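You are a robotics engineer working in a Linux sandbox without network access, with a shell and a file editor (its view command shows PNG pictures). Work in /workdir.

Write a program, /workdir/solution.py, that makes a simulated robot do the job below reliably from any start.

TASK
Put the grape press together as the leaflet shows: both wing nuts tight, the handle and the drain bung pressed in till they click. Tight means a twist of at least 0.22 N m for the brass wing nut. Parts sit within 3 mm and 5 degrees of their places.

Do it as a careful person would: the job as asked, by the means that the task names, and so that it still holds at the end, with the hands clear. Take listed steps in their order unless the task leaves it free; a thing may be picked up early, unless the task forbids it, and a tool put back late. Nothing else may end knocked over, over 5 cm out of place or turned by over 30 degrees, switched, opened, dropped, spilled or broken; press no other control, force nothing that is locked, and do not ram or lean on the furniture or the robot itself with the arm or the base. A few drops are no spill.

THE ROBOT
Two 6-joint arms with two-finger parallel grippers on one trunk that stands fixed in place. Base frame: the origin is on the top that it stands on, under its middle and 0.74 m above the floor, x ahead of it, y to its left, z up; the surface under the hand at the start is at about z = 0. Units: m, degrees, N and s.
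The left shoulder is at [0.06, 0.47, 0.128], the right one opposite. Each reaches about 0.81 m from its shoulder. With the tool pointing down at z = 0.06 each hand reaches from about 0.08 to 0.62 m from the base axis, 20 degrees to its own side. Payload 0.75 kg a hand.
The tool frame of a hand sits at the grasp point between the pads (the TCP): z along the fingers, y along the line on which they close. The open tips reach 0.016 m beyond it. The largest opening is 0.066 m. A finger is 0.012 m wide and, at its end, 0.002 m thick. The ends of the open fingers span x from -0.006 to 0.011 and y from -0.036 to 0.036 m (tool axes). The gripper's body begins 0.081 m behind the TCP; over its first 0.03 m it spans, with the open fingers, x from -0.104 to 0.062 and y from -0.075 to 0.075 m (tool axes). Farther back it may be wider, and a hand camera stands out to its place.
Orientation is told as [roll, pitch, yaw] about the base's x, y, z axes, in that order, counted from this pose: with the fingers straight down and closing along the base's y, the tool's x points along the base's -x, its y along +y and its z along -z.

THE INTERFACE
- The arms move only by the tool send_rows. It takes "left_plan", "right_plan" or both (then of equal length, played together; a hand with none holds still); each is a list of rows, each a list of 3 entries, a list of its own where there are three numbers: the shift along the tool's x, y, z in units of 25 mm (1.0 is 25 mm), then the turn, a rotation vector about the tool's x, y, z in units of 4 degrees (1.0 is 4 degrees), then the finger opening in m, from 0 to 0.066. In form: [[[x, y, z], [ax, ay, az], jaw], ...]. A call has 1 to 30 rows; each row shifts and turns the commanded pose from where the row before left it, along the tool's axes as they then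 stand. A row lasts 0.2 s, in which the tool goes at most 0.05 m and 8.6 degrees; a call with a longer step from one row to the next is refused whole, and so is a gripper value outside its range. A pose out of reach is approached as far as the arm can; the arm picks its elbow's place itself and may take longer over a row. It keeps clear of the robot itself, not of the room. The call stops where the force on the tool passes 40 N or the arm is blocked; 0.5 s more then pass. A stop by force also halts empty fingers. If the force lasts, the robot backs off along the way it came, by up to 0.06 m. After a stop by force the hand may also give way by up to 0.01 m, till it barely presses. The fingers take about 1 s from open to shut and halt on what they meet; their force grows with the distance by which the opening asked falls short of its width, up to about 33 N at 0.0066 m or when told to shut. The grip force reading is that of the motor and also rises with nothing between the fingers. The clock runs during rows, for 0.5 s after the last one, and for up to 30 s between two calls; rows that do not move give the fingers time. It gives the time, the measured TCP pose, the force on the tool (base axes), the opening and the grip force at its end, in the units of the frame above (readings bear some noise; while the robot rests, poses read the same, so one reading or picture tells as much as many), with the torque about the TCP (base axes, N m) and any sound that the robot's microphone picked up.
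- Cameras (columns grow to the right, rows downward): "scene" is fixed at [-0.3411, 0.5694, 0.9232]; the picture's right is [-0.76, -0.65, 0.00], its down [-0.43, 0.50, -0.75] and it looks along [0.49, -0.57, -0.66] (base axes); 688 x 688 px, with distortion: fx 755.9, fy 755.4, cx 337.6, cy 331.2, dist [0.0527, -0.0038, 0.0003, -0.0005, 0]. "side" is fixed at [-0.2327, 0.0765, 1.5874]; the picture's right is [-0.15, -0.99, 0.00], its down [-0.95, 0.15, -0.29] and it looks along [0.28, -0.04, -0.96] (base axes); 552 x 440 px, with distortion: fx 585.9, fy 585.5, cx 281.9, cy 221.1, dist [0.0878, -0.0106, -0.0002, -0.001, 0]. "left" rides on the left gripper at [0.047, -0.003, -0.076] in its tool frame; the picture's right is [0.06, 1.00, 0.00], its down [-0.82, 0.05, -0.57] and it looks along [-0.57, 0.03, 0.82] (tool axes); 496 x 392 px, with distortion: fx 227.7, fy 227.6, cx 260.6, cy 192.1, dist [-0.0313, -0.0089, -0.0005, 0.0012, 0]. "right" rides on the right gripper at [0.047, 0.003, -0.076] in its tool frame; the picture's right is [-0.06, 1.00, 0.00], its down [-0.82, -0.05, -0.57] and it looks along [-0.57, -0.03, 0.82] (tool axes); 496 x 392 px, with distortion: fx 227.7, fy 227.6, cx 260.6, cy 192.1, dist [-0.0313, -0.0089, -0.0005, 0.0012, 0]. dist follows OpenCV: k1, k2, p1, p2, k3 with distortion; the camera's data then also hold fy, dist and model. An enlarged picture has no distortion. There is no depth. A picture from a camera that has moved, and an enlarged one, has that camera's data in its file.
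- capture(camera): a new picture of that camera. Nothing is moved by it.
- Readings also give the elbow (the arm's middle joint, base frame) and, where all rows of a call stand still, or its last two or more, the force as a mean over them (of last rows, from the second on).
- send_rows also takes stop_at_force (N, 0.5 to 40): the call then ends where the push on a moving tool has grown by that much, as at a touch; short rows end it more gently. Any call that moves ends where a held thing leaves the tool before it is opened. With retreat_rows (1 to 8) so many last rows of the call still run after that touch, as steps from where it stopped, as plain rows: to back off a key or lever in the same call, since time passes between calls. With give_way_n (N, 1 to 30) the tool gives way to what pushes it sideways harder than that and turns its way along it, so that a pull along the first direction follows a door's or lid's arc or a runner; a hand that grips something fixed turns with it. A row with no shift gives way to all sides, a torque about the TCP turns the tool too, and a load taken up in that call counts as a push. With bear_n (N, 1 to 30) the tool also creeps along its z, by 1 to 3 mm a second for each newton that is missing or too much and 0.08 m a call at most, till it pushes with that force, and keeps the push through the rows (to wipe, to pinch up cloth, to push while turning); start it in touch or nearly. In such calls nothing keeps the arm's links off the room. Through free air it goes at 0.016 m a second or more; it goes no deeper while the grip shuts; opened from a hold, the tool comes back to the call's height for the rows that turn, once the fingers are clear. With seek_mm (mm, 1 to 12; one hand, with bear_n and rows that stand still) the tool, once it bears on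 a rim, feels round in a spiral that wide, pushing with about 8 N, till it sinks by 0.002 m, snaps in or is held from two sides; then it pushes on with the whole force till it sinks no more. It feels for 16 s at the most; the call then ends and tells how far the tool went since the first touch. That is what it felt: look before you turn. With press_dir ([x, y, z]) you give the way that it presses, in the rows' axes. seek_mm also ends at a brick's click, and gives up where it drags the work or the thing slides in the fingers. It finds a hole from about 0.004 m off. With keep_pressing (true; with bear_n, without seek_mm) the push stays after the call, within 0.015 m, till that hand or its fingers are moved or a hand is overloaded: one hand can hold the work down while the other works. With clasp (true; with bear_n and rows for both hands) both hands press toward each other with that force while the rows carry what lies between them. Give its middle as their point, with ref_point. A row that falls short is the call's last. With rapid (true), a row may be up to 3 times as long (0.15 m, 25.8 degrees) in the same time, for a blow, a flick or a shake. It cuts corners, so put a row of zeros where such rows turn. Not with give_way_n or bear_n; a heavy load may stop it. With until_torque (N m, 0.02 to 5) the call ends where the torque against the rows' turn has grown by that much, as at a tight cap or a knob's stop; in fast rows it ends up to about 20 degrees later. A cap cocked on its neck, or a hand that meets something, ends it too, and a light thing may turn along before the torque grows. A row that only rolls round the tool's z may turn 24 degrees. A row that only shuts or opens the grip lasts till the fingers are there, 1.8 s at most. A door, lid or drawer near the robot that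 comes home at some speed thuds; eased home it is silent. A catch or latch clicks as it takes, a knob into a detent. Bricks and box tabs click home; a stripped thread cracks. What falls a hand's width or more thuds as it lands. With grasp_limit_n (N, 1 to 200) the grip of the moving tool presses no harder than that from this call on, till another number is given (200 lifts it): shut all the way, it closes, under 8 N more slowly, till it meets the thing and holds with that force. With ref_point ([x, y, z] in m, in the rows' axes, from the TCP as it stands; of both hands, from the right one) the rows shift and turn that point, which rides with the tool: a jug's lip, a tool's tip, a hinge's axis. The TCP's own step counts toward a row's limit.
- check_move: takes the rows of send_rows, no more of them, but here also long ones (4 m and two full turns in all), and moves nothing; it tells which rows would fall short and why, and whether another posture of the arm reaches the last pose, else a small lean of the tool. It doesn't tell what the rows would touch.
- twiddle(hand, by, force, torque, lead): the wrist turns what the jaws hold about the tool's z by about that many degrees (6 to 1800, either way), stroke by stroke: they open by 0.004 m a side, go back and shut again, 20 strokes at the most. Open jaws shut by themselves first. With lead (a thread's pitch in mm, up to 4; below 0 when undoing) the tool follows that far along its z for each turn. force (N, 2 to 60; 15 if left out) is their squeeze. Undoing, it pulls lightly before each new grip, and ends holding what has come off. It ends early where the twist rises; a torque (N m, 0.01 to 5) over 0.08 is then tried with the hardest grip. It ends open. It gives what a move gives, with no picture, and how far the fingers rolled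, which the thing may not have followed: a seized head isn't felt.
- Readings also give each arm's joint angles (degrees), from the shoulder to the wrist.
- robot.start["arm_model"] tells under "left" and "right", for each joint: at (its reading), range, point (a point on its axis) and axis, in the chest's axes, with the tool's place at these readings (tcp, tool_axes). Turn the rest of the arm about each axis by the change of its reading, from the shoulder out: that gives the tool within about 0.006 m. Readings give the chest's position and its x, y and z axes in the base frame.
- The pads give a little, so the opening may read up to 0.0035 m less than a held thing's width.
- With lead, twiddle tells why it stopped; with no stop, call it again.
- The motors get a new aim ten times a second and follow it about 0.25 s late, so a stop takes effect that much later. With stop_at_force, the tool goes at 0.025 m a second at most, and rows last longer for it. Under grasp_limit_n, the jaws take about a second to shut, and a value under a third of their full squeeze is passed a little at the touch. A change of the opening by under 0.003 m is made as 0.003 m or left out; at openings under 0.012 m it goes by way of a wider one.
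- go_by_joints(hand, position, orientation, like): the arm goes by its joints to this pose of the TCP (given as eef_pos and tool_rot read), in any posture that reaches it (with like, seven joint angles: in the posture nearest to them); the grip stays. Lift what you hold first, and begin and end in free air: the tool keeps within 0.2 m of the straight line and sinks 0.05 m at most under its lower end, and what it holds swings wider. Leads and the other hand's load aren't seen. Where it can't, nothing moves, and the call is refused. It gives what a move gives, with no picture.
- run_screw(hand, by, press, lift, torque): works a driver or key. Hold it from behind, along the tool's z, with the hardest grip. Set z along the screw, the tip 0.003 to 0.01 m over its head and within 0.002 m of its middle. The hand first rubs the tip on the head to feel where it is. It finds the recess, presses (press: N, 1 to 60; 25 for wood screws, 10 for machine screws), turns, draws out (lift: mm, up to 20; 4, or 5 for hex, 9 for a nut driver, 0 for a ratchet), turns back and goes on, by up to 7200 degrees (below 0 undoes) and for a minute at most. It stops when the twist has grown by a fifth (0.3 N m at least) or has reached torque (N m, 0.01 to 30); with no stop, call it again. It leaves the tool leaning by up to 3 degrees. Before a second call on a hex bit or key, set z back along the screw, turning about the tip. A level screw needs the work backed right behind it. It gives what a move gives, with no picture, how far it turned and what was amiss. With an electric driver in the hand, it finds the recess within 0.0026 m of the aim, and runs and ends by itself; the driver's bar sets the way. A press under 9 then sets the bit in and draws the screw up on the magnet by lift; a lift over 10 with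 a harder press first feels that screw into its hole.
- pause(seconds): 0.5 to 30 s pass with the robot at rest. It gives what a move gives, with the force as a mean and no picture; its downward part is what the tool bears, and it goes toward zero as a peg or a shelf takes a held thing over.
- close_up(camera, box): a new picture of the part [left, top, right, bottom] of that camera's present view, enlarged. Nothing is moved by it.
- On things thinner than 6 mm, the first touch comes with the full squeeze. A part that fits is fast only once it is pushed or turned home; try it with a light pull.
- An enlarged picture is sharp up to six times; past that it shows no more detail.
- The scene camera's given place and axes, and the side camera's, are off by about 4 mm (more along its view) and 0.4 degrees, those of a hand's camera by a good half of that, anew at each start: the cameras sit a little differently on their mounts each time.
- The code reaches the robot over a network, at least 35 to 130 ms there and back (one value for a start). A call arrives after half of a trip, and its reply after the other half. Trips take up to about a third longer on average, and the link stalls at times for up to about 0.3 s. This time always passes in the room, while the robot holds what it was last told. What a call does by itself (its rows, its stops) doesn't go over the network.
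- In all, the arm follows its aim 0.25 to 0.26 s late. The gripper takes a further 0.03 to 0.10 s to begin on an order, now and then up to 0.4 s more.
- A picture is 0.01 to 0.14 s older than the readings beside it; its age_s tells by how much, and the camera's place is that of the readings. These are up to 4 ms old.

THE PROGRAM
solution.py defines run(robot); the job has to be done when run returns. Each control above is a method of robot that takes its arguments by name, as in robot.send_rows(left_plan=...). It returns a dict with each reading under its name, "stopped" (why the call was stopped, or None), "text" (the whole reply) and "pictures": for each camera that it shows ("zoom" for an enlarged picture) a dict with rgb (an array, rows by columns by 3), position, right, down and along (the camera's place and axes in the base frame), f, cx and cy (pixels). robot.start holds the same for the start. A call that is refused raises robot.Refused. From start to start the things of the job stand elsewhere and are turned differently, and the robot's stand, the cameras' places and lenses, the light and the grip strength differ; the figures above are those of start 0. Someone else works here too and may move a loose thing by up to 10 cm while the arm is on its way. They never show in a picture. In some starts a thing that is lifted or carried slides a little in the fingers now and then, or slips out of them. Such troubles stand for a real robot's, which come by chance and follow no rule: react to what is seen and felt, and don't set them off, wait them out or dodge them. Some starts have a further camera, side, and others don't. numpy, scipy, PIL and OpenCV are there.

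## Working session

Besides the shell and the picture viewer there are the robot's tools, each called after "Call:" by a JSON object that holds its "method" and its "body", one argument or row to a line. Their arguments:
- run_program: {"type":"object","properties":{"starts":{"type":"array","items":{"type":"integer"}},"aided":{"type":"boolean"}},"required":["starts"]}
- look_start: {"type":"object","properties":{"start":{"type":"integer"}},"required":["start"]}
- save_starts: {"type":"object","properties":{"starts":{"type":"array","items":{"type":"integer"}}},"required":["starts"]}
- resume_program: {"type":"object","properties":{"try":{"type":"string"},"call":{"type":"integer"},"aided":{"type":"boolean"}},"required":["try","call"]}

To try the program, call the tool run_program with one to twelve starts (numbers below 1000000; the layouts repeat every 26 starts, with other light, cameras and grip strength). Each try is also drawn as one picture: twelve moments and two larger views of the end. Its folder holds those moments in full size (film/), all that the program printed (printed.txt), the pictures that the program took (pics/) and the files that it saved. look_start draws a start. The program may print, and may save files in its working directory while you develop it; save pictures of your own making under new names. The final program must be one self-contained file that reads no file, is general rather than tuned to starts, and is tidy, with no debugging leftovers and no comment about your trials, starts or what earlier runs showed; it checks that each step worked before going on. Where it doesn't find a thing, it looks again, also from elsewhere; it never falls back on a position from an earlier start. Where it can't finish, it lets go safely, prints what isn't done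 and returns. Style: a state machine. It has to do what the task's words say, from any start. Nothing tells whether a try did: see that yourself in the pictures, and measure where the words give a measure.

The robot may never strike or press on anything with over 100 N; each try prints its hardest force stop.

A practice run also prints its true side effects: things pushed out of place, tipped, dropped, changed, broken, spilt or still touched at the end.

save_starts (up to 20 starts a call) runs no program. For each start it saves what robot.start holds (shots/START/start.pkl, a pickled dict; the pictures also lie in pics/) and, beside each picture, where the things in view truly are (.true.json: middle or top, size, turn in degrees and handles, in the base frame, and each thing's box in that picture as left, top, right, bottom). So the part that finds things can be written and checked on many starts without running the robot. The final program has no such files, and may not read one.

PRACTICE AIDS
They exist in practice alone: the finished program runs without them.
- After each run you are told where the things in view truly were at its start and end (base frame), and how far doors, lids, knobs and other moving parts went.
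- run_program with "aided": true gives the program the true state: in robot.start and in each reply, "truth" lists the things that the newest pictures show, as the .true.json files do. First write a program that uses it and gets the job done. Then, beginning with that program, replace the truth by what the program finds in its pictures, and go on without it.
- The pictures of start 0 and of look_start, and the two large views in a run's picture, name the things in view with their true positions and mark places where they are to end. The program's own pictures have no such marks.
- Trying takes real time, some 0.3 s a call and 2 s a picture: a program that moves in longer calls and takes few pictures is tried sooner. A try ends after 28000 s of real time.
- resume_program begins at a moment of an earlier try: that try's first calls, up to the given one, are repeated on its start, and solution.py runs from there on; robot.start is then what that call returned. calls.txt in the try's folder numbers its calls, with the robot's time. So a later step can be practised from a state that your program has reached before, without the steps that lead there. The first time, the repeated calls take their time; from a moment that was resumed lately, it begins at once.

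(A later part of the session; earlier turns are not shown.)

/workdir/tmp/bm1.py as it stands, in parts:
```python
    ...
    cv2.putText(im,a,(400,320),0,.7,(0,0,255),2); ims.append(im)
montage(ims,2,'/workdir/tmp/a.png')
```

Call:
{"method": "run_program", "body": {
  "starts": [312,313,315,316,317,319,320,322,333,336]
}}

```text
start 312: the program ran to its end; ended at 1536 s after 817 calls; force stops 0; side effects: none; picture: runs/060_start312/film.png
truly, at the start (base frame, m): oak stave middle [0.083, 0.144, 0.066], turned -80.0 degrees; oak stave middle [0.134, 0.153, 0.066], turned -80.0 degrees; oak stave middle [0.091, 0.098, 0.066], turned -80.0 degrees; oak stave middle [0.142, 0.108, 0.066], turned -80.0 degrees; oak stave middle [0.1, 0.053, 0.066], turned -80.0 degrees; oak stave middle [0.151, 0.062, 0.066], turned -80.0 degrees; oak stave middle [0.188, -0.304, 0.066], turned -84.0 degrees; oak stave middle [0.239, -0.298, 0.066], turned -84.0 degrees; oak stave middle [0.192, -0.349, 0.066], turned -84.0 degrees; oak stave middle [0.244, -0.344, 0.066], turned -84.0 degrees; oak stave middle [0.197, -0.395, 0.066], turned -84.0 degrees; oak stave middle [0.249, -0.39, 0.066], turned -84.0 degrees; black eared hoop middle [0.425, 0.051, 0.008], turned -83.0 degrees; tinned top hoop middle [0.426, -0.221, 0.01], turned 79.0 degrees; press follower middle [0.439, -0.531, 0.042], turned -156.0 degrees; red press beam middle [0.377, 0.071, 0.044], turned 98.0 degrees
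truly, at the end (base frame, m): oak stave middle [0.239, -0.085, 0.07], turned -15.0 degrees; oak stave middle [0.31, -0.044, 0.07], turned -105.0 degrees; oak stave middle [0.239, -0.115, 0.07], turned 15.0 degrees; oak stave middle [0.28, -0.156, 0.07], turned 75.0 degrees; oak stave middle [0.336, -0.059, 0.07], turned -135.0 degrees; oak stave middle [0.28, -0.044, 0.07], turned -75.0 degrees; oak stave middle [0.254, -0.141, 0.07], turned -135.0 degrees; oak stave middle [0.254, -0.059, 0.07], turned -45.0 degrees; oak stave middle [0.31, -0.156, 0.07], turned -75.0 degrees; oak stave middle [0.351, -0.115, 0.07], turned -15.0 degrees; oak stave middle [0.336, -0.141, 0.07], turned -46.0 degrees; oak stave middle [0.351, -0.085, 0.07], turned 15.0 degrees; black eared hoop middle [0.295, -0.099, 0.07], turned -90.0 degrees; tinned top hoop middle [0.295, -0.1, 0.121], turned 33.0 degrees; press follower middle [0.295, -0.099, 0.072], turned -156.0 degrees; red press beam middle [0.295, -0.1, 0.163], turned -90.0 degrees

start 313: the program ran to its end; ended at 1675 s after 902 calls; force stops 0; side effects: none; picture: runs/060_start313/film.png
truly, at the start (base frame, m): oak stave middle [0.187, 0.308, 0.066], turned -84.0 degrees; oak stave middle [0.239, 0.313, 0.066], turned -84.0 degrees; oak stave middle [0.192, 0.262, 0.066], turned -84.0 degrees; oak stave middle [0.244, 0.267, 0.066], turned -84.0 degrees; oak stave middle [0.197, 0.216, 0.066], turned -84.0 degrees; oak stave middle [0.249, 0.222, 0.066], turned -84.0 degrees; oak stave middle [0.218, -0.187, 0.066], turned -98.0 degrees; oak stave middle [0.269, -0.193, 0.066], turned -98.0 degrees; oak stave middle [0.212, -0.232, 0.066], turned -98.0 degrees; oak stave middle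 [0.263, -0.239, 0.066], turned -98.0 degrees; oak stave middle [0.206, -0.278, 0.066], turned -98.0 degrees; oak stave middle [0.257, -0.285, 0.066], turned -98.0 degrees; black eared hoop middle [0.394, 0.188, 0.008], turned -83.0 degrees; tinned top hoop middle [0.418, -0.279, 0.01], turned -63.0 degrees; press follower middle [0.235, -0.547, 0.042], turned 29.0 degrees; red press beam middle [0.513, 0.456, 0.044], turned -101.0 degrees
truly, at the end (base frame, m): oak stave middle [0.239, -0.015, 0.07], turned -165.0 degrees; oak stave middle [0.31, 0.056, 0.07], turned -105.0 degrees; oak stave middle [0.254, 0.041, 0.07], turned -45.0 degrees; oak stave middle [0.336, 0.041, 0.07], turned -135.0 degrees; oak stave middle [0.254, -0.041, 0.07], turned -136.0 degrees; oak stave middle [0.28, 0.055, 0.07], turned -75.0 degrees; oak stave middle [0.28, -0.056, 0.07], turned -105.0 degrees; oak stave middle [0.31, -0.056, 0.07], turned 105.0 degrees; oak stave middle [0.336, -0.041, 0.07], turned -45.0 degrees; oak stave middle [0.239, 0.015, 0.07], turned -15.0 degrees; oak stave middle [0.351, 0.015, 0.07], turned -165.0 degrees; oak stave middle [0.351, -0.015, 0.07], turned -15.0 degrees; black eared hoop middle [0.296, 0.0, 0.07], turned -90.0 degrees; tinned top hoop middle [0.296, -0.001, 0.121], turned 164.0 degrees; press follower middle [0.294, 0.0, 0.072], turned -1.0 degrees; red press beam middle [0.294, 0.001, 0.163], turned -90.0 degrees

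start 315: the program ran to its end; ended at 1152 s after 627 calls; force stops 0; side effects: none; picture: runs/060_start315/film.png
truly, at the start (base frame, m): oak stave middle [0.1, 0.126, 0.066], turned -87.0 degrees; oak stave middle [0.152, 0.129, 0.066], turned -87.0 degrees; oak stave middle [0.103, 0.08, 0.066], turned -87.0 degrees; oak stave middle [0.154, 0.083, 0.066], turned -87.0 degrees; oak stave middle [0.105, 0.034, 0.066], turned -87.0 degrees; oak stave middle [0.157, 0.037, 0.066], turned -87.0 degrees; oak stave middle [0.217, -0.283, 0.066], turned -90.0 degrees; oak stave middle [0.269, -0.283, 0.066], turned -90.0 degrees; oak stave middle [0.217, -0.329, 0.066], turned -90.0 degrees; oak stave middle [0.269, -0.329, 0.066], turned -90.0 degrees; oak stave middle [0.217, -0.375, 0.066], turned -90.0 degrees; oak stave middle [0.269, -0.375, 0.066], turned -90.0 degrees; black eared hoop middle [0.413, 0.118, 0.008], turned -92.0 degrees; tinned top hoop middle [0.403, -0.277, 0.01], turned -145.0 degrees; press follower middle [0.547, -0.471, 0.042], turned -140.0 degrees; red press beam middle [0.219, -0.048, 0.044], turned -7.0 degrees
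truly, at the end (base frame, m): oak stave middle [0.239, -0.085, 0.07], turned -15.0 degrees; oak stave middle [0.254, -0.141, 0.07], turned -135.0 degrees; oak stave middle [0.239, -0.115, 0.07], turned 15.0 degrees; oak stave middle [0.31, -0.044, 0.07], turned -105.0 degrees; oak stave middle [0.336, -0.141, 0.07], turned -45.0 degrees; oak stave middle [0.254, -0.059, 0.07], turned -45.0 degrees; oak stave middle [0.28, -0.044, 0.07], turned -75.0 degrees; oak stave middle [0.28, -0.156, 0.07], turned -105.0 degrees; oak stave middle [0.31, -0.156, 0.07], turned -75.0 degrees; oak stave middle [0.351, -0.115, 0.07], turned -15.0 degrees; oak stave middle [0.336, -0.059, 0.07], turned -135.0 degrees; oak stave middle [0.351, -0.085, 0.07], turned 15.0 degrees; black eared hoop middle [0.295, -0.099, 0.07], turned -90.0 degrees; tinned top hoop middle [0.295, -0.099, 0.121], turned 52.0 degrees; press follower middle [0.369, -0.33, 0.042], turned -143.0 degrees; red press beam middle [0.371, -0.482, 0.044], turned -134.0 degrees
Setback in insert: the follower has slipped
Setback in insert: the follower has slipped
Setback in insert: the follower has slipped
Setback in insert: the follower has slipped
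Setback in insert: the follower has slipped
Setback in insert: the follower has slipped
Setback in take: the follower is not where it was
Setback in search: the follower is not to be found
Setback in search: the follower is not to be found
Not done: follower
Not done: beam
Not done: left wing nut
Not done: right wing nut
Not done: handle
Not done: bung

start 316: the program ran to its end; ended at 1579 s after 832 calls; force stops 0; side effects: none; picture: runs/060_start316/film.png
truly, at the start (base frame, m): oak stave middle [0.191, 0.203, 0.066], turned -94.0 degrees; oak stave middle [0.243, 0.199, 0.066], turned -94.0 degrees; oak stave middle [0.187, 0.157, 0.066], turned -94.0 degrees; oak stave middle [0.239, 0.153, 0.066], turned -94.0 degrees; oak stave middle [0.184, 0.111, 0.066], turned -94.0 degrees; oak stave middle [0.236, 0.107, 0.066], turned -94.0 degrees; oak stave middle [0.206, -0.203, 0.066], turned -92.0 degrees; oak stave middle [0.258, -0.205, 0.066], turned -92.0 degrees; oak stave middle [0.205, -0.249, 0.066], turned -92.0 degrees; oak stave middle [0.257, -0.251, 0.066], turned -92.0 degrees; oak stave middle [0.203, -0.295, 0.066], turned -92.0 degrees; oak stave middle [0.255, -0.297, 0.066], turned -92.0 degrees; black eared hoop middle [0.411, 0.115, 0.008], turned -82.0 degrees; tinned top hoop middle [0.398, -0.189, 0.01], turned -97.0 degrees; press follower middle [0.315, -0.401, 0.042], turned -87.0 degrees; red press beam middle [0.39, 0.488, 0.044], turned -154.0 degrees
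truly, at the end (base frame, m): oak stave middle [0.336, 0.041, 0.07], turned -135.0 degrees; oak stave middle [0.239, -0.015, 0.07], turned -165.0 degrees; oak stave middle [0.254, 0.041, 0.07], turned -44.0 degrees; oak stave middle [0.254, -0.041, 0.07], turned -135.0 degrees; oak stave middle [0.28, 0.055, 0.07], turned -75.0 degrees; oak stave middle [0.31, 0.056, 0.07], turned -105.0 degrees; oak stave middle [0.28, -0.056, 0.07], turned -105.0 degrees; oak stave middle [0.336, -0.041, 0.07], turned -45.0 degrees; oak stave middle [0.239, 0.015, 0.07], turned -15.0 degrees; oak stave middle [0.351, -0.015, 0.07], turned -15.0 degrees; oak stave middle [0.35, 0.015, 0.07], turned -165.0 degrees; oak stave middle [0.31, -0.056, 0.07], turned 105.0 degrees; black eared hoop middle [0.295, 0.001, 0.07], turned -90.0 degrees; tinned top hoop middle [0.295, -0.001, 0.121], turned 126.0 degrees; press follower middle [0.294, -0.001, 0.072], turned -87.0 degrees; red press beam middle [0.295, 0.0, 0.163], turned 90.0 degrees

start 317: the program ran to its end; ended at 1773 s after 925 calls; force stops 0; side effects: none; picture: runs/060_start317/film.png
truly, at the start (base frame, m): oak stave middle [0.153, 0.087, 0.066], turned -77.0 degrees; oak stave middle [0.203, 0.098, 0.066], turned -77.0 degrees; oak stave middle [0.163, 0.042, 0.066], turned -77.0 degrees; oak stave middle [0.213, 0.053, 0.066], turned -77.0 degrees; oak stave middle [0.173, -0.003, 0.066], turned -77.0 degrees; oak stave middle [0.223, 0.008, 0.066], turned -77.0 degrees; oak stave middle [0.113, -0.206, 0.066], turned -76.0 degrees; oak stave middle [0.163, -0.194, 0.066], turned -76.0 degrees; oak stave middle [0.124, -0.251, 0.066], turned -76.0 degrees; oak stave middle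 [0.174, -0.238, 0.066], turned -76.0 degrees; oak stave middle [0.134, -0.295, 0.066], turned -76.0 degrees; oak stave middle [0.185, -0.283, 0.066], turned -76.0 degrees; black eared hoop middle [0.416, 0.011, 0.008], turned -96.0 degrees; tinned top hoop middle [0.367, -0.323, 0.01], turned -56.0 degrees; press follower middle [0.461, -0.523, 0.042], turned 69.0 degrees; red press beam middle [0.336, 0.325, 0.056], turned -22.0 degrees
truly, at the end (base frame, m): oak stave middle [0.28, -0.156, 0.07], turned 75.0 degrees; oak stave middle [0.31, -0.044, 0.07], turned -105.0 degrees; oak stave middle [0.254, -0.059, 0.07], turned -45.0 degrees; oak stave middle [0.28, -0.044, 0.07], turned -75.0 degrees; oak stave middle [0.239, -0.085, 0.07], turned -15.0 degrees; oak stave middle [0.351, -0.115, 0.07], turned -15.0 degrees; oak stave middle [0.239, -0.115, 0.07], turned -165.0 degrees; oak stave middle [0.336, -0.141, 0.07], turned -45.0 degrees; oak stave middle [0.254, -0.141, 0.07], turned -136.0 degrees; oak stave middle [0.351, -0.085, 0.07], turned 15.0 degrees; oak stave middle [0.336, -0.059, 0.07], turned -135.0 degrees; oak stave middle [0.31, -0.156, 0.07], turned -75.0 degrees; black eared hoop middle [0.295, -0.101, 0.07], turned -90.0 degrees; tinned top hoop middle [0.296, -0.1, 0.121], turned -67.0 degrees; press follower middle [0.295, -0.101, 0.072], turned 68.0 degrees; red press beam middle [0.295, -0.1, 0.163], turned 90.0 degrees
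Setback in insert: stopped in row 5 (left hand): the held thing left t
Setback in take: the hand does not get to the eared hoop

start 319: the program ran to its end; ended at 2294 s after 1268 calls; force stops 0; side effects: none; picture: runs/060_start319/film.png
truly, at the start (base frame, m): oak stave middle [0.234, 0.266, 0.066], turned -93.0 degrees; oak stave middle [0.286, 0.264, 0.066], turned -93.0 degrees; oak stave middle [0.232, 0.22, 0.066], turned -93.0 degrees; oak stave middle [0.284, 0.218, 0.066], turned -93.0 degrees; oak stave middle [0.23, 0.174, 0.066], turned -93.0 degrees; oak stave middle [0.282, 0.172, 0.066], turned -93.0 degrees; oak stave middle [0.134, -0.135, 0.066], turned -121.0 degrees; oak stave middle [0.179, -0.162, 0.066], turned -121.0 degrees; oak stave middle [0.111, -0.175, 0.066], turned -121.0 degrees; oak stave middle [0.155, -0.202, 0.066], turned -121.0 degrees; oak stave middle [0.087, -0.215, 0.066], turned -121.0 degrees; oak stave middle [0.132, -0.241, 0.066], turned -121.0 degrees; black eared hoop middle [0.395, 0.165, 0.008], turned -90.0 degrees; tinned top hoop middle [0.335, -0.287, 0.01], turned -79.0 degrees; press follower middle [0.528, -0.386, 0.042], turned 101.0 degrees; red press beam middle [0.145, 0.112, 0.044], turned -101.0 degrees
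truly, at the end (base frame, m): oak stave middle [0.254, -0.009, 0.07], turned -45.0 degrees; oak stave middle [0.239, -0.035, 0.07], turned 165.0 degrees; oak stave middle [0.28, 0.006, 0.07], turned -75.0 degrees; oak stave middle [0.239, -0.065, 0.07], turned -165.0 degrees; oak stave middle [0.254, -0.091, 0.07], turned -135.0 degrees; oak stave middle [0.336, -0.009, 0.07], turned -135.0 degrees; oak stave middle [0.31, 0.006, 0.07], turned -105.0 degrees; oak stave middle [0.28, -0.106, 0.07], turned -105.0 degrees; oak stave middle [0.31, -0.106, 0.07], turned 105.0 degrees; oak stave middle [0.351, -0.065, 0.07], turned -15.0 degrees; oak stave middle [0.351, -0.035, 0.07], turned 15.0 degrees; oak stave middle [0.336, -0.091, 0.07], turned -45.0 degrees; black eared hoop middle [0.295, -0.049, 0.07], turned -90.0 degrees; tinned top hoop middle [0.295, -0.049, 0.121], turned 114.0 degrees; press follower middle [0.294, -0.05, 0.072], turned -94.0 degrees; red press beam middle [0.295, -0.051, 0.163], turned 90.0 degrees
Setback in insert: the stave 6 does not go in
Setback in insert: the stave 6 does not go in
Setback in take: the hand does not get to the follower
Setback in check: the handle is not where it was
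Setback in press: the handle is not where it was
Setback in press: the handle is not where it was
Setback in search: the handle is not to be found
Setback in search: the handle is not to be found
Setback in search: the handle is not to be found
Not done: handle
Not done: bung

start 320: the program ran to its end; ended at 1532 s after 816 calls; force stops 0; side effects: none; picture: runs/060_start320/film.png
truly, at the start (base frame, m): oak stave middle [0.127, 0.121, 0.066], turned -57.0 degrees; oak stave middle [0.171, 0.149, 0.066], turned -57.0 degrees; oak stave middle [0.152, 0.082, 0.066], turned -57.0 degrees; oak stave middle [0.196, 0.111, 0.066], turned -57.0 degrees; oak stave middle [0.178, 0.044, 0.066], turned -57.0 degrees; oak stave middle [0.221, 0.072, 0.066], turned -57.0 degrees; oak stave middle [0.204, -0.331, 0.066], turned -87.0 degrees; oak stave middle [0.256, -0.329, 0.066], turned -87.0 degrees; oak stave middle [0.206, -0.377, 0.066], turned -87.0 degrees; oak stave middle [0.258, -0.374, 0.066], turned -87.0 degrees; oak stave middle [0.209, -0.423, 0.066], turned -87.0 degrees; oak stave middle [0.261, -0.42, 0.066], turned -87.0 degrees; black eared hoop middle [0.406, 0.112, 0.008], turned -80.0 degrees; tinned top hoop middle [0.414, -0.235, 0.01], turned -79.0 degrees; press follower middle [0.47, -0.492, 0.042], turned 85.0 degrees; red press beam middle [0.319, 0.41, 0.044], turned 45.0 degrees
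truly, at the end (base frame, m): oak stave middle [0.31, -0.044, 0.07], turned -105.0 degrees; oak stave middle [0.239, -0.115, 0.07], turned -165.0 degrees; oak stave middle [0.254, -0.141, 0.07], turned -135.0 degrees; oak stave middle [0.28, -0.156, 0.07], turned -104.0 degrees; oak stave middle [0.254, -0.059, 0.07], turned -45.0 degrees; oak stave middle [0.28, -0.044, 0.07], turned -75.0 degrees; oak stave middle [0.336, -0.059, 0.07], turned -135.0 degrees; oak stave middle [0.239, -0.085, 0.07], turned -15.0 degrees; oak stave middle [0.31, -0.156, 0.07], turned -75.0 degrees; oak stave middle [0.351, -0.115, 0.07], turned -15.0 degrees; oak stave middle [0.336, -0.141, 0.07], turned -45.0 degrees; oak stave middle [0.351, -0.085, 0.07], turned 15.0 degrees; black eared hoop middle [0.295, -0.1, 0.07], turned -90.0 degrees; tinned top hoop middle [0.294, -0.1, 0.121], turned 56.0 degrees; press follower middle [0.295, -0.101, 0.072], turned 85.0 degrees; red press beam middle [0.294, -0.101, 0.163], turned 90.0 degrees

start 322: the program ran to its end; ended at 1754 s after 885 calls; force stops 0; side effects: none; picture: runs/060_start322/film.png
truly, at the start (base frame, m): oak stave middle [0.115, 0.068, 0.066], turned -52.0 degrees; oak stave middle [0.156, 0.101, 0.066], turned -52.0 degrees; oak stave middle [0.144, 0.032, 0.066], turned -52.0 degrees; oak stave middle [0.185, 0.064, 0.066], turned -52.0 degrees; oak stave middle [0.172, -0.004, 0.066], turned -52.0 degrees; oak stave middle [0.213, 0.028, 0.066], turned -52.0 degrees; oak stave middle [0.232, -0.322, 0.066], turned -89.0 degrees; oak stave middle [0.284, -0.321, 0.066], turned -89.0 degrees; oak stave middle [0.233, -0.368, 0.066], turned -89.0 degrees; oak stave middle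 [0.285, -0.367, 0.066], turned -89.0 degrees; oak stave middle [0.234, -0.414, 0.066], turned -89.0 degrees; oak stave middle [0.286, -0.412, 0.066], turned -89.0 degrees; black eared hoop middle [0.405, 0.088, 0.008], turned -87.0 degrees; tinned top hoop middle [0.481, -0.476, 0.01], turned -13.0 degrees; press follower middle [0.189, -0.596, 0.042], turned 97.0 degrees; red press beam middle [0.133, 0.316, 0.044], turned -139.0 degrees
truly, at the end (base frame, m): oak stave middle [0.31, -0.044, 0.07], turned -105.0 degrees; oak stave middle [0.28, -0.156, 0.07], turned -105.0 degrees; oak stave middle [0.254, -0.141, 0.07], turned -135.0 degrees; oak stave middle [0.28, -0.044, 0.07], turned -75.0 degrees; oak stave middle [0.254, -0.059, 0.07], turned -45.0 degrees; oak stave middle [0.239, -0.085, 0.07], turned -15.0 degrees; oak stave middle [0.31, -0.156, 0.07], turned -75.0 degrees; oak stave middle [0.351, -0.115, 0.07], turned -16.0 degrees; oak stave middle [0.336, -0.059, 0.07], turned -135.0 degrees; oak stave middle [0.238, -0.115, 0.07], turned 15.0 degrees; oak stave middle [0.336, -0.141, 0.07], turned -45.0 degrees; oak stave middle [0.351, -0.085, 0.07], turned 15.0 degrees; black eared hoop middle [0.295, -0.101, 0.07], turned -90.0 degrees; tinned top hoop middle [0.294, -0.1, 0.121], turned -60.0 degrees; press follower middle [0.296, -0.1, 0.072], turned -8.0 degrees; red press beam middle [0.294, -0.101, 0.163], turned 90.0 degrees

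start 333: the program ran to its end; ended at 1922 s after 1032 calls; force stops 0; side effects: none; picture: runs/060_start333/film.png
truly, at the start (base frame, m): oak stave middle [0.115, 0.257, 0.066], turned -86.0 degrees; oak stave middle [0.167, 0.26, 0.066], turned -86.0 degrees; oak stave middle [0.118, 0.211, 0.066], turned -86.0 degrees; oak stave middle [0.17, 0.214, 0.066], turned -86.0 degrees; oak stave middle [0.121, 0.165, 0.066], turned -86.0 degrees; oak stave middle [0.173, 0.168, 0.066], turned -86.0 degrees; oak stave middle [0.17, -0.061, 0.066], turned -82.0 degrees; oak stave middle [0.221, -0.054, 0.066], turned -82.0 degrees; oak stave middle [0.176, -0.107, 0.066], turned -82.0 degrees; oak stave middle [0.228, -0.099, 0.066], turned -82.0 degrees; oak stave middle [0.183, -0.152, 0.066], turned -82.0 degrees; oak stave middle [0.234, -0.145, 0.066], turned -82.0 degrees; black eared hoop middle [0.391, 0.355, 0.008], turned -92.0 degrees; tinned top hoop middle [0.43, -0.017, 0.01], turned -104.0 degrees; press follower middle [0.327, -0.413, 0.042], turned -79.0 degrees; red press beam middle [0.391, 0.482, 0.044], turned 102.0 degrees
truly, at the end (base frame, m): oak stave middle [0.336, 0.141, 0.07], turned -134.0 degrees; oak stave middle [0.336, 0.059, 0.07], turned 135.0 degrees; oak stave middle [0.351, 0.115, 0.07], turned 15.0 degrees; oak stave middle [0.254, 0.059, 0.07], turned -135.0 degrees; oak stave middle [0.351, 0.085, 0.07], turned -15.0 degrees; oak stave middle [0.254, 0.141, 0.07], turned -45.0 degrees; oak stave middle [0.31, 0.044, 0.07], turned 105.0 degrees; oak stave middle [0.28, 0.156, 0.07], turned -75.0 degrees; oak stave middle [0.31, 0.156, 0.07], turned 75.0 degrees; oak stave middle [0.28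, 0.044, 0.07], turned -105.0 degrees; oak stave middle [0.239, 0.115, 0.07], turned -15.0 degrees; oak stave middle [0.239, 0.085, 0.07], turned 15.0 degrees; black eared hoop middle [0.295, 0.101, 0.07], turned -90.0 degrees; tinned top hoop middle [0.295, 0.101, 0.121], turned -119.0 degrees; press follower middle [0.295, 0.099, 0.072], turned -62.0 degrees; red press beam middle [0.295, 0.1, 0.163], turned 90.0 degrees
Setback in take: the wing nut is not where it was
Setback in insert: stopped in row 6 (left hand): the held thing left t

start 336: the program ran to its end; ended at 2050 s after 1073 calls; force stops 0; side effects: none; picture: runs/060_start336/film.png
truly, at the start (base frame, m): oak stave middle [0.175, 0.218, 0.066], turned -91.0 degrees; oak stave middle [0.227, 0.217, 0.066], turned -91.0 degrees; oak stave middle [0.174, 0.172, 0.066], turned -91.0 degrees; oak stave middle [0.226, 0.171, 0.066], turned -91.0 degrees; oak stave middle [0.173, 0.126, 0.066], turned -91.0 degrees; oak stave middle [0.225, 0.125, 0.066], turned -91.0 degrees; oak stave middle [0.138, -0.216, 0.066], turned -84.0 degrees; oak stave middle [0.19, -0.211, 0.066], turned -84.0 degrees; oak stave middle [0.143, -0.262, 0.066], turned -84.0 degrees; oak stave middle [0.195, -0.256, 0.066], turned -84.0 degrees; oak stave middle [0.148, -0.307, 0.066], turned -84.0 degrees; oak stave middle [0.199, -0.302, 0.066], turned -84.0 degrees; black eared hoop middle [0.403, 0.128, 0.008], turned -89.0 degrees; tinned top hoop middle [0.4, -0.267, 0.01], turned -6.0 degrees; press follower middle [0.351, -0.541, 0.042], turned 101.0 degrees; red press beam middle [0.479, 0.348, 0.044], turned -23.0 degrees
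truly, at the end (base frame, m): oak stave middle [0.239, -0.035, 0.07], turned 165.0 degrees; oak stave middle [0.254, -0.009, 0.07], turned 135.0 degrees; oak stave middle [0.254, -0.091, 0.07], turned -135.0 degrees; oak stave middle [0.239, -0.065, 0.07], turned -166.0 degrees; oak stave middle [0.31, 0.005, 0.07], turned -105.0 degrees; oak stave middle [0.28, 0.006, 0.07], turned -76.0 degrees; oak stave middle [0.28, -0.106, 0.07], turned -105.0 degrees; oak stave middle [0.336, -0.091, 0.07], turned -45.0 degrees; oak stave middle [0.336, -0.009, 0.07], turned -134.0 degrees; oak stave middle [0.351, -0.065, 0.07], turned -15.0 degrees; oak stave middle [0.351, -0.035, 0.07], turned -165.0 degrees; oak stave middle [0.31, -0.106, 0.07], turned -75.0 degrees; black eared hoop middle [0.294, -0.049, 0.07], turned -90.0 degrees; tinned top hoop middle [0.295, -0.051, 0.121], turned -52.0 degrees; press follower middle [0.296, -0.051, 0.072], turned 163.0 degrees; red press beam middle [0.296, -0.051, 0.163], turned 90.0 degrees
Setback in take: the wing nut lies another way
Setback in take: the fingers missed the wing nut
Setback in take: the fingers missed the wing nut
Setback in take: the fingers missed the wing nut
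Setback in take: the wing nut lies another way
Setback in take: the fingers missed the wing nut
Setback in take: the wing nut lies another way
Setback in take: the fingers missed the wing nut
Setback in take: the wing nut is not where it was
Setback in take: the fingers missed the wing nut
Setback in take: the wing nut lies another way
Setback in take: the fingers missed the wing nut
Setback in take: the wing nut is not where it was
Setback in take: the bung is not where it was
```

```bash
cd /workdir; ls runs/060_start315 runs/060_start315/pics | head -12; ls runs/060_start315/pics | tail -75 | sed 's/.png//' | grep -v json | tr '\n' ' '; echo; ls runs/060_start319/pics | grep -v json | tail -75 | sed 's/.png//' | tr '\n' ' '
```

```text
runs/060_start315:
calls.txt
film
film.png
pics
printed.txt
solution.py

runs/060_start315/pics:
000_left.json
000_left.png
000_right.json
596_zoom 597_zoom 604_right 606_right 608_right 610_right 612_scene 613_side 615_zoom 616_zoom 619_zoom 620_zoom 623_left 625_left 627_left 629_left 631_left 633_left 636_right 638_right 640_right 642_right 644_right 646_right 648_scene 649_side 651_zoom 652_zoom 655_zoom 656_zoom 659_zoom 660_zoom 663_zoom 664_zoom 667_zoom 668_zoom 671_zoom 672_zoom 
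602_zoom 604_left 612_zoom 614_left 621_zoom 623_left 628_zoom 630_left 637_zoom 639_left 649_zoom 651_zoom 659_zoom 661_left 670_zoom 673_zoom 679_zoom 681_right 690_zoom 693_zoom 701_zoom 703_left 708_zoom 712_zoom 714_zoom 717_zoom 721_zoom 724_zoom 736_zoom 740_zoom 752_zoom 756_zoom 766_zoom 768_right 773_zoom 777_zoom 779_zoom 782_zoom 790_zoom 799_zoom 801_right 806_zoom 814_zoom 817_zoom 821_zoom 826_left 828_left 837_right 844_right 846_right 851_right 854_right 862_zoom 865_zoom 873_zoom 875_zoom 879_zoom 881_zoom 888_zoom 895_zoom 903_zoom 910_zoom 917_zoom 924_zoom 933_zoom 940_zoom 947_zoom 953_zoom 959_zoom 965_zoom 971_zoom 980_zoom 984_zoom 994_zoom 996_zoom 
```

```bash
cd /workdir; cat > tmp/pm.py <<'E'
import sys,glob,cv2,numpy as np
cols,size=int(sys.argv[1]),int(sys.argv[2]); ims=[]
for a in sys.argv[3:]:
    run,ns=a.split(':')
    for n in ns.split(','):
        f=sorted(glob.glob('/workdir/runs/%s/pics/%s_*.png'%(run.replace('.','_start'),n)))[0]
        im=cv2.imread(f); im=(255*(im/255.)**.75).astype(np.uint8); k=size/max(im.shape[:2]); im=cv2.resize(im,None,fx=k,fy=k,interpolation=cv2.INTER_AREA)
        t=np.zeros((int(size*.8),size,3),np.uint8); im=im[:t.shape[0]]; t[:im.shape[0],:im.shape[1]]=im; cv2.putText(t,run[4:]+' '+n,(3,14),0,.5,(0,0,255),1); ims.append(t)
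while len(ims)%cols: ims.append(ims[0]*0)
cv2.imwrite('/workdir/tmp/a.png',np.vstack([np.hstack(ims[i:i+cols]) for i in range(0,len(ims),cols)]))
E
ls runs/060_start315/pics | grep -v json | sort -n | awk -F_ '$1>490 && $1<604' | sed 's/.png//' | tr '\n' ' '; echo; ls runs/060_start319/pics | grep -v json | sort -n | awk -F_ '$1>1090 && $1<1230' | sed 's/.png//' | tr '\n' ' '; echo
A=$(ls runs/060_start315/pics | grep -v json | sort -n | awk -F_ '$1>520 && $1<604{print $1}' | tail -15 | paste -sd,); ./py tmp/pm.py 6 280 060.315:$A,615,616,619; cp tmp/a.png tmp/b.png
B=$(ls runs/060_start319/pics | grep -v json | sort -n | awk -F_ '{print $1, $2}' | awk '$1>1040' | awk '{a[NR]=$1; if($2~/scene/ && !s){s=NR}} END{for(i=s-14;i<=s+3;i++) print a[i]}' | paste -sd,); echo $B; ./py tmp/pm.py 6 280 060.319:$B
```

```text
498_zoom 507_zoom 511_zoom 515_zoom 519_zoom 522_zoom 529_zoom 536_right 538_right 540_right 542_right 544_scene 545_side 547_zoom 548_zoom 551_zoom 552_zoom 555_left 557_left 559_left 561_left 563_left 565_left 568_right 570_right 572_right 574_right 576_right 579_right 581_scene 582_side 584_zoom 585_zoom 588_zoom 589_zoom 592_zoom 593_zoom 596_zoom 597_zoom 
1095_zoom 1099_zoom 1103_zoom 1106_zoom 1115_zoom 1121_zoom 1123_left 1128_zoom 1130_zoom 1132_zoom 1135_zoom 1138_zoom 1140_left 1145_zoom 1147_zoom 1149_zoom 1154_zoom 1159_zoom 1163_zoom 1169_left 1172_right 1174_right 1176_right 1178_scene 1179_side 1181_zoom 1182_zoom 1185_left 1187_left 1189_left 1191_left 1193_left 1195_left 1198_right 1200_right 1202_right 1204_right 1206_right 1208_right 1210_scene 1211_side 1213_zoom 1214_zoom 1217_zoom 1218_zoom 1221_zoom 1222_zoom 1228_left 
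1132,1135,1138,1140,1145,1147,1149,1154,1159,1163,1169,1172,1174,1176,1178,1179,1181,1182
```

View /workdir/tmp/b.png

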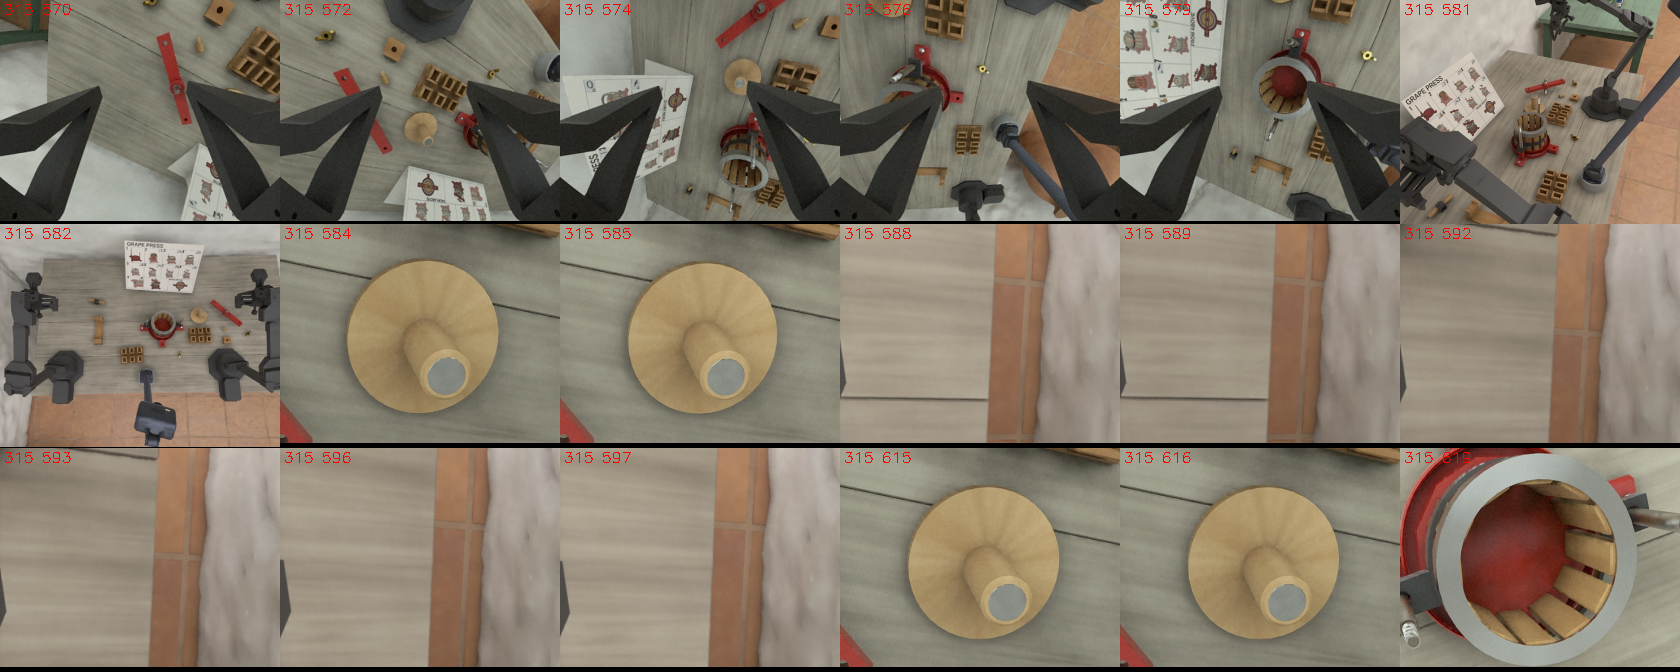

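View /workdir/tmp/a.png

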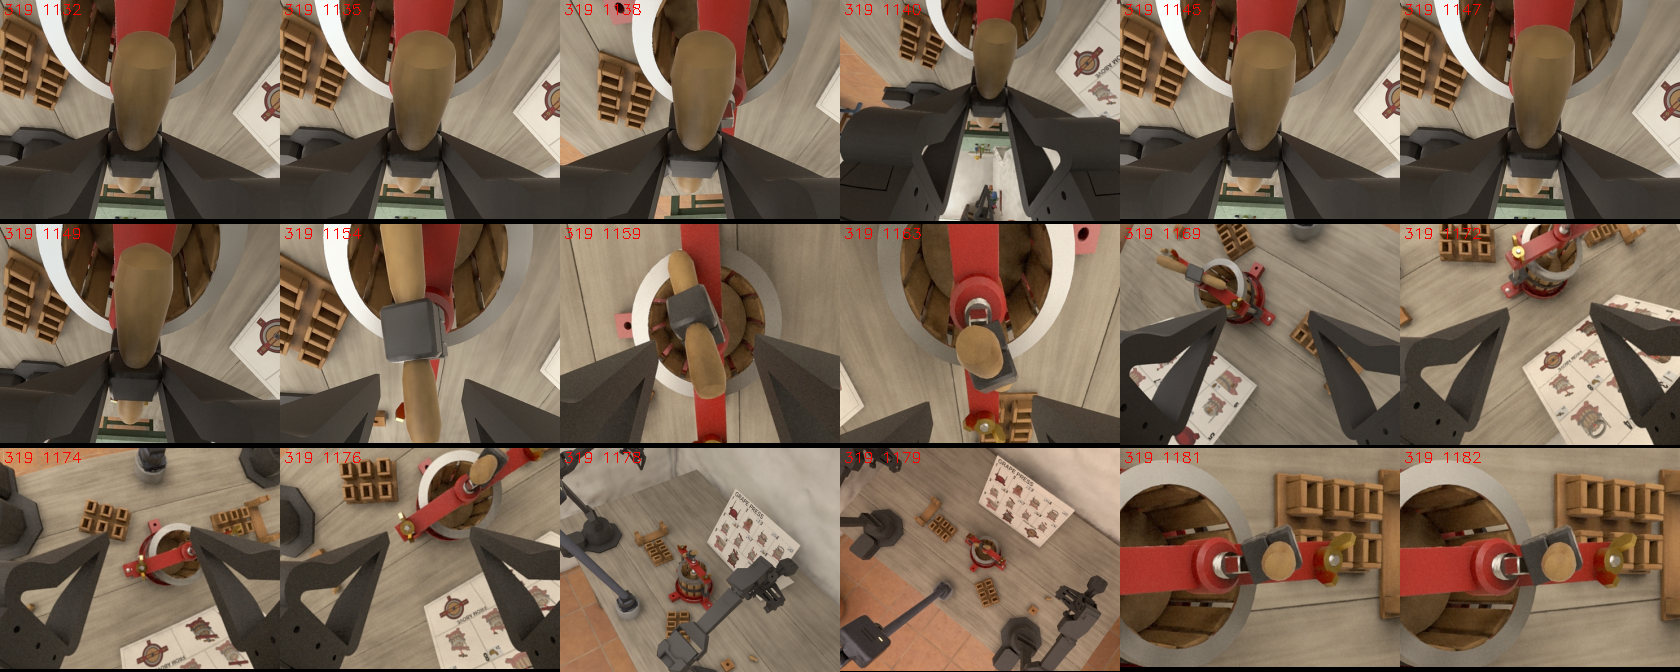

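```bash
cd /workdir; sed -n 1,52p src/d_vision.py; sed -n '/^GLOSS/,/^class Fit/p' src/d_vision.py; grep -n "COLOURS\|HUES\|OAK.*=" src/b_mesh.py | head -5; ./py tmp/pm.py 4 400 060.315:498,507,522,529 060.319:1121,1123,1128,1154
```

```text
# ---------------------------------------------------------------- pictures

class Picture:
    """A picture with its lens and the pose of its camera."""

    def __init__(self, data, camera=None, white=None):
        self.rgb = np.ascontiguousarray(data["rgb"])
        self.size = np.array(self.rgb.shape[1::-1])
        self.f = np.array([data["f"], data.get("fy", data["f"])])
        self.centre = np.array([data["cx"], data["cy"]])
        self.dist = np.array(data["dist"], float) if "dist" in data else None
        if camera is None:
            axes = np.stack([data["right"], data["down"], data["along"]], 1)
            camera = pose(data["position"], Rotation.from_matrix(axes).as_matrix())
        self.camera = camera
        self.arm = self.reading = self.width = None
        self.log = np.log(cv2.GaussianBlur(self.rgb.astype(np.float32), (0, 0), 0.7) + 12.0)
        self.white = self._table_colour() if white is None else white
        self.log -= self.white
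        self._grain, self._likeness = {}, {}

    def _table_colour(self):
        """The bench top's colour, which stands for the light and the camera's cast."""
        log = self.log[::4, ::4].reshape(-1, 3)
        log = log[log[:, 1] > math.log(70)]
        chroma = log[:, :2] - log[:, 1:]
        cast, level = np.array([0.125, 0.175]), math.log(110)
        for radius in (0.09, 0.06, 0.04):
            near = np.abs(chroma - cast).max(1) < radius
            if near.sum() > 300:
                cast, level = np.median(chroma[near], 0), np.median(log[near, 1])
        return np.float32([level + cast[0], level, level - cast[1]])

    def grain(self, blur):
        """Per pixel the direction of the edges near it, as a doubled angle weighted by their strength."""
        if blur not in self._grain:
            grey = self.log.mean(2, keepdims=True)
            mixed = np.concatenate([grey, 2 * (self.log - grey)], 2)
            gx, gy = (cv2.Sobel(mixed, cv2.CV_32F, *d, scale=0.25) for d in ((1, 0), (0, 1)))
            xx, yy, xy = (gx * gx).sum(2), (gy * gy).sum(2), (gx * gy).sum(2)
            field = np.stack([xx - yy, 2 * xy], 2) / (xx + yy + 0.12 ** 2)[..., None]
            self._grain[blur] = cv2.GaussianBlur(field, (0, 0), blur) * np.float32(max(1.0, 0.6 * blur))
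        return self._grain[blur]

    def likeness(self, material):
        if material not in self._likeness:
            self._likeness[material] = np.float32(likeness(self.log, material))
        return self._likeness[material]

    def pixels(self, points):
        """Where points, given in the camera's axes, show."""
GLOSS = np.full(7, 0.1)      # what an edge counts for where its colour is off, as in a highlight
GLOSS[[BLACK, BRASS, TIN]] = 0.7, 0.5, 0.55


def edge_profiles(picture, outline, uv, reach):
    """How much each place within reach along each sample's normal looks like its edge."""
    step = 0.5 if reach <= 8 else 1.0
    pad = int(2 / step)
    s = np.arange(-reach - 2, reach + 2.01, step, dtype=np.float32)
    n = outline.normal.astype(np.float32)
    line = uv.astype(np.float32)[:, None] + s[None, :, None] * n[:, None]
    along = np.stack([n[:, 1], -n[:, 0]], 1)[:, None]
    colour = sum(cv2.remap(picture.log, line + k * along, None, cv2.INTER_LINEAR, borderMode=cv2.BORDER_REPLICATE)
                 for k in (-1.2, 0.0, 1.2)) / 3
    half = pad // 2
    change = colour[:, pad + half:-half] - colour[:, half:-pad - half]
    grey = change.mean(2)
    strength = np.sqrt(grey ** 2 + 4 * ((change - grey[..., None]) ** 2).sum(2))
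    strength = np.where(outline.rim[:, None], np.maximum(-grey, 0), strength)
    least = GLOSS[outline.material][:, None]
    return s[pad:-pad], strength, least + (1 - least) * suits(colour[:, :-2 * pad], outline.material)


def edge_candidates(picture, outline, uv, reach, count=4):
    """The few best edge places of each sample, as offsets along its normal with weights."""
    s, strength, like = edge_profiles(picture, outline, uv, reach)
    lo, mid, hi = strength[:, :-2], strength[:, 1:-1], strength[:, 2:]
    weight = np.where((mid >= lo) & (mid > hi), mid ** 2 / (mid ** 2 + 0.1 ** 2) * like[:, 1:-1], 0)
    fine = s[1:-1] + (s[1] - s[0]) * 0.5 * (lo - hi) / np.minimum(lo - 2 * mid + hi, -1e-9)
    best = np.argsort(-weight, axis=1)[:, :count]
    weight = np.take_along_axis(weight, best, 1)
    return np.where(weight > 0, np.take_along_axis(fine, best, 1), 0), weight


class View:
    """A picture, its camera's pose in some frame, and the things there that may be in the way."""

    def __init__(self, picture, camera, blockers=()):
        self.picture, self.to_camera = picture, inverse(camera)
        self.blockers = triangles_in_view([(mesh, self.to_camera @ T) for mesh, T in blockers])
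        self._clear = None

    def sight(self, points):
        """For a grid of far points: their pixels, and weights that are zero where they do not show."""
        picture = self.picture
        if self._clear is None:
            uv = np.stack(np.meshgrid(*(np.arange(4, n, 8) for n in picture.size)), -1)
            rays = np.concatenate([(uv - picture.centre) / picture.f, np.ones(uv.shape[:2] + (1,))], 2) * 3
            clear = np.float32(~hidden(rays.reshape(-1, 3), self.blockers)).reshape(uv.shape[:2])
            self._clear = cv2.erode(clear, np.ones((3, 3)))
        local = place(self.to_camera, points).astype(np.float32)
        uv, depth = picture.pixels(local).astype(np.float32), local[..., 2]
        height = (inverse(self.to_camera)[2, 3] - points[..., 2]).astype(np.float32)
        sharpness = np.minimum(picture.f[0] / np.maximum(depth, 0.05) / 600, 1.5) * height ** 2 / (local ** 2).sum(-1)
        return uv, cv2.remap(self._clear, uv / 8 - 0.5, None, cv2.INTER_NEAREST) * (depth > 0.05) * sharpness ** 2

    def outline(self, mesh, T, **options):
        T = self.to_camera @ T
        return Outline(self.picture, mesh, T, np.concatenate([self.blockers, triangles_in_view([(mesh, T)])]), **options)

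    def pixels(self, T, points):
        return self.picture.pixels(place(self.to_camera @ T, points))

    def scale(self, point):
        """Pixels per metre at a point."""
        return self.picture.f[0] / max(0.03, place(self.to_camera, point)[2])


class Fit:
4:RED, OAK, BLACK, TIN, BRASS, PAPER, STEEL = range(7)
```

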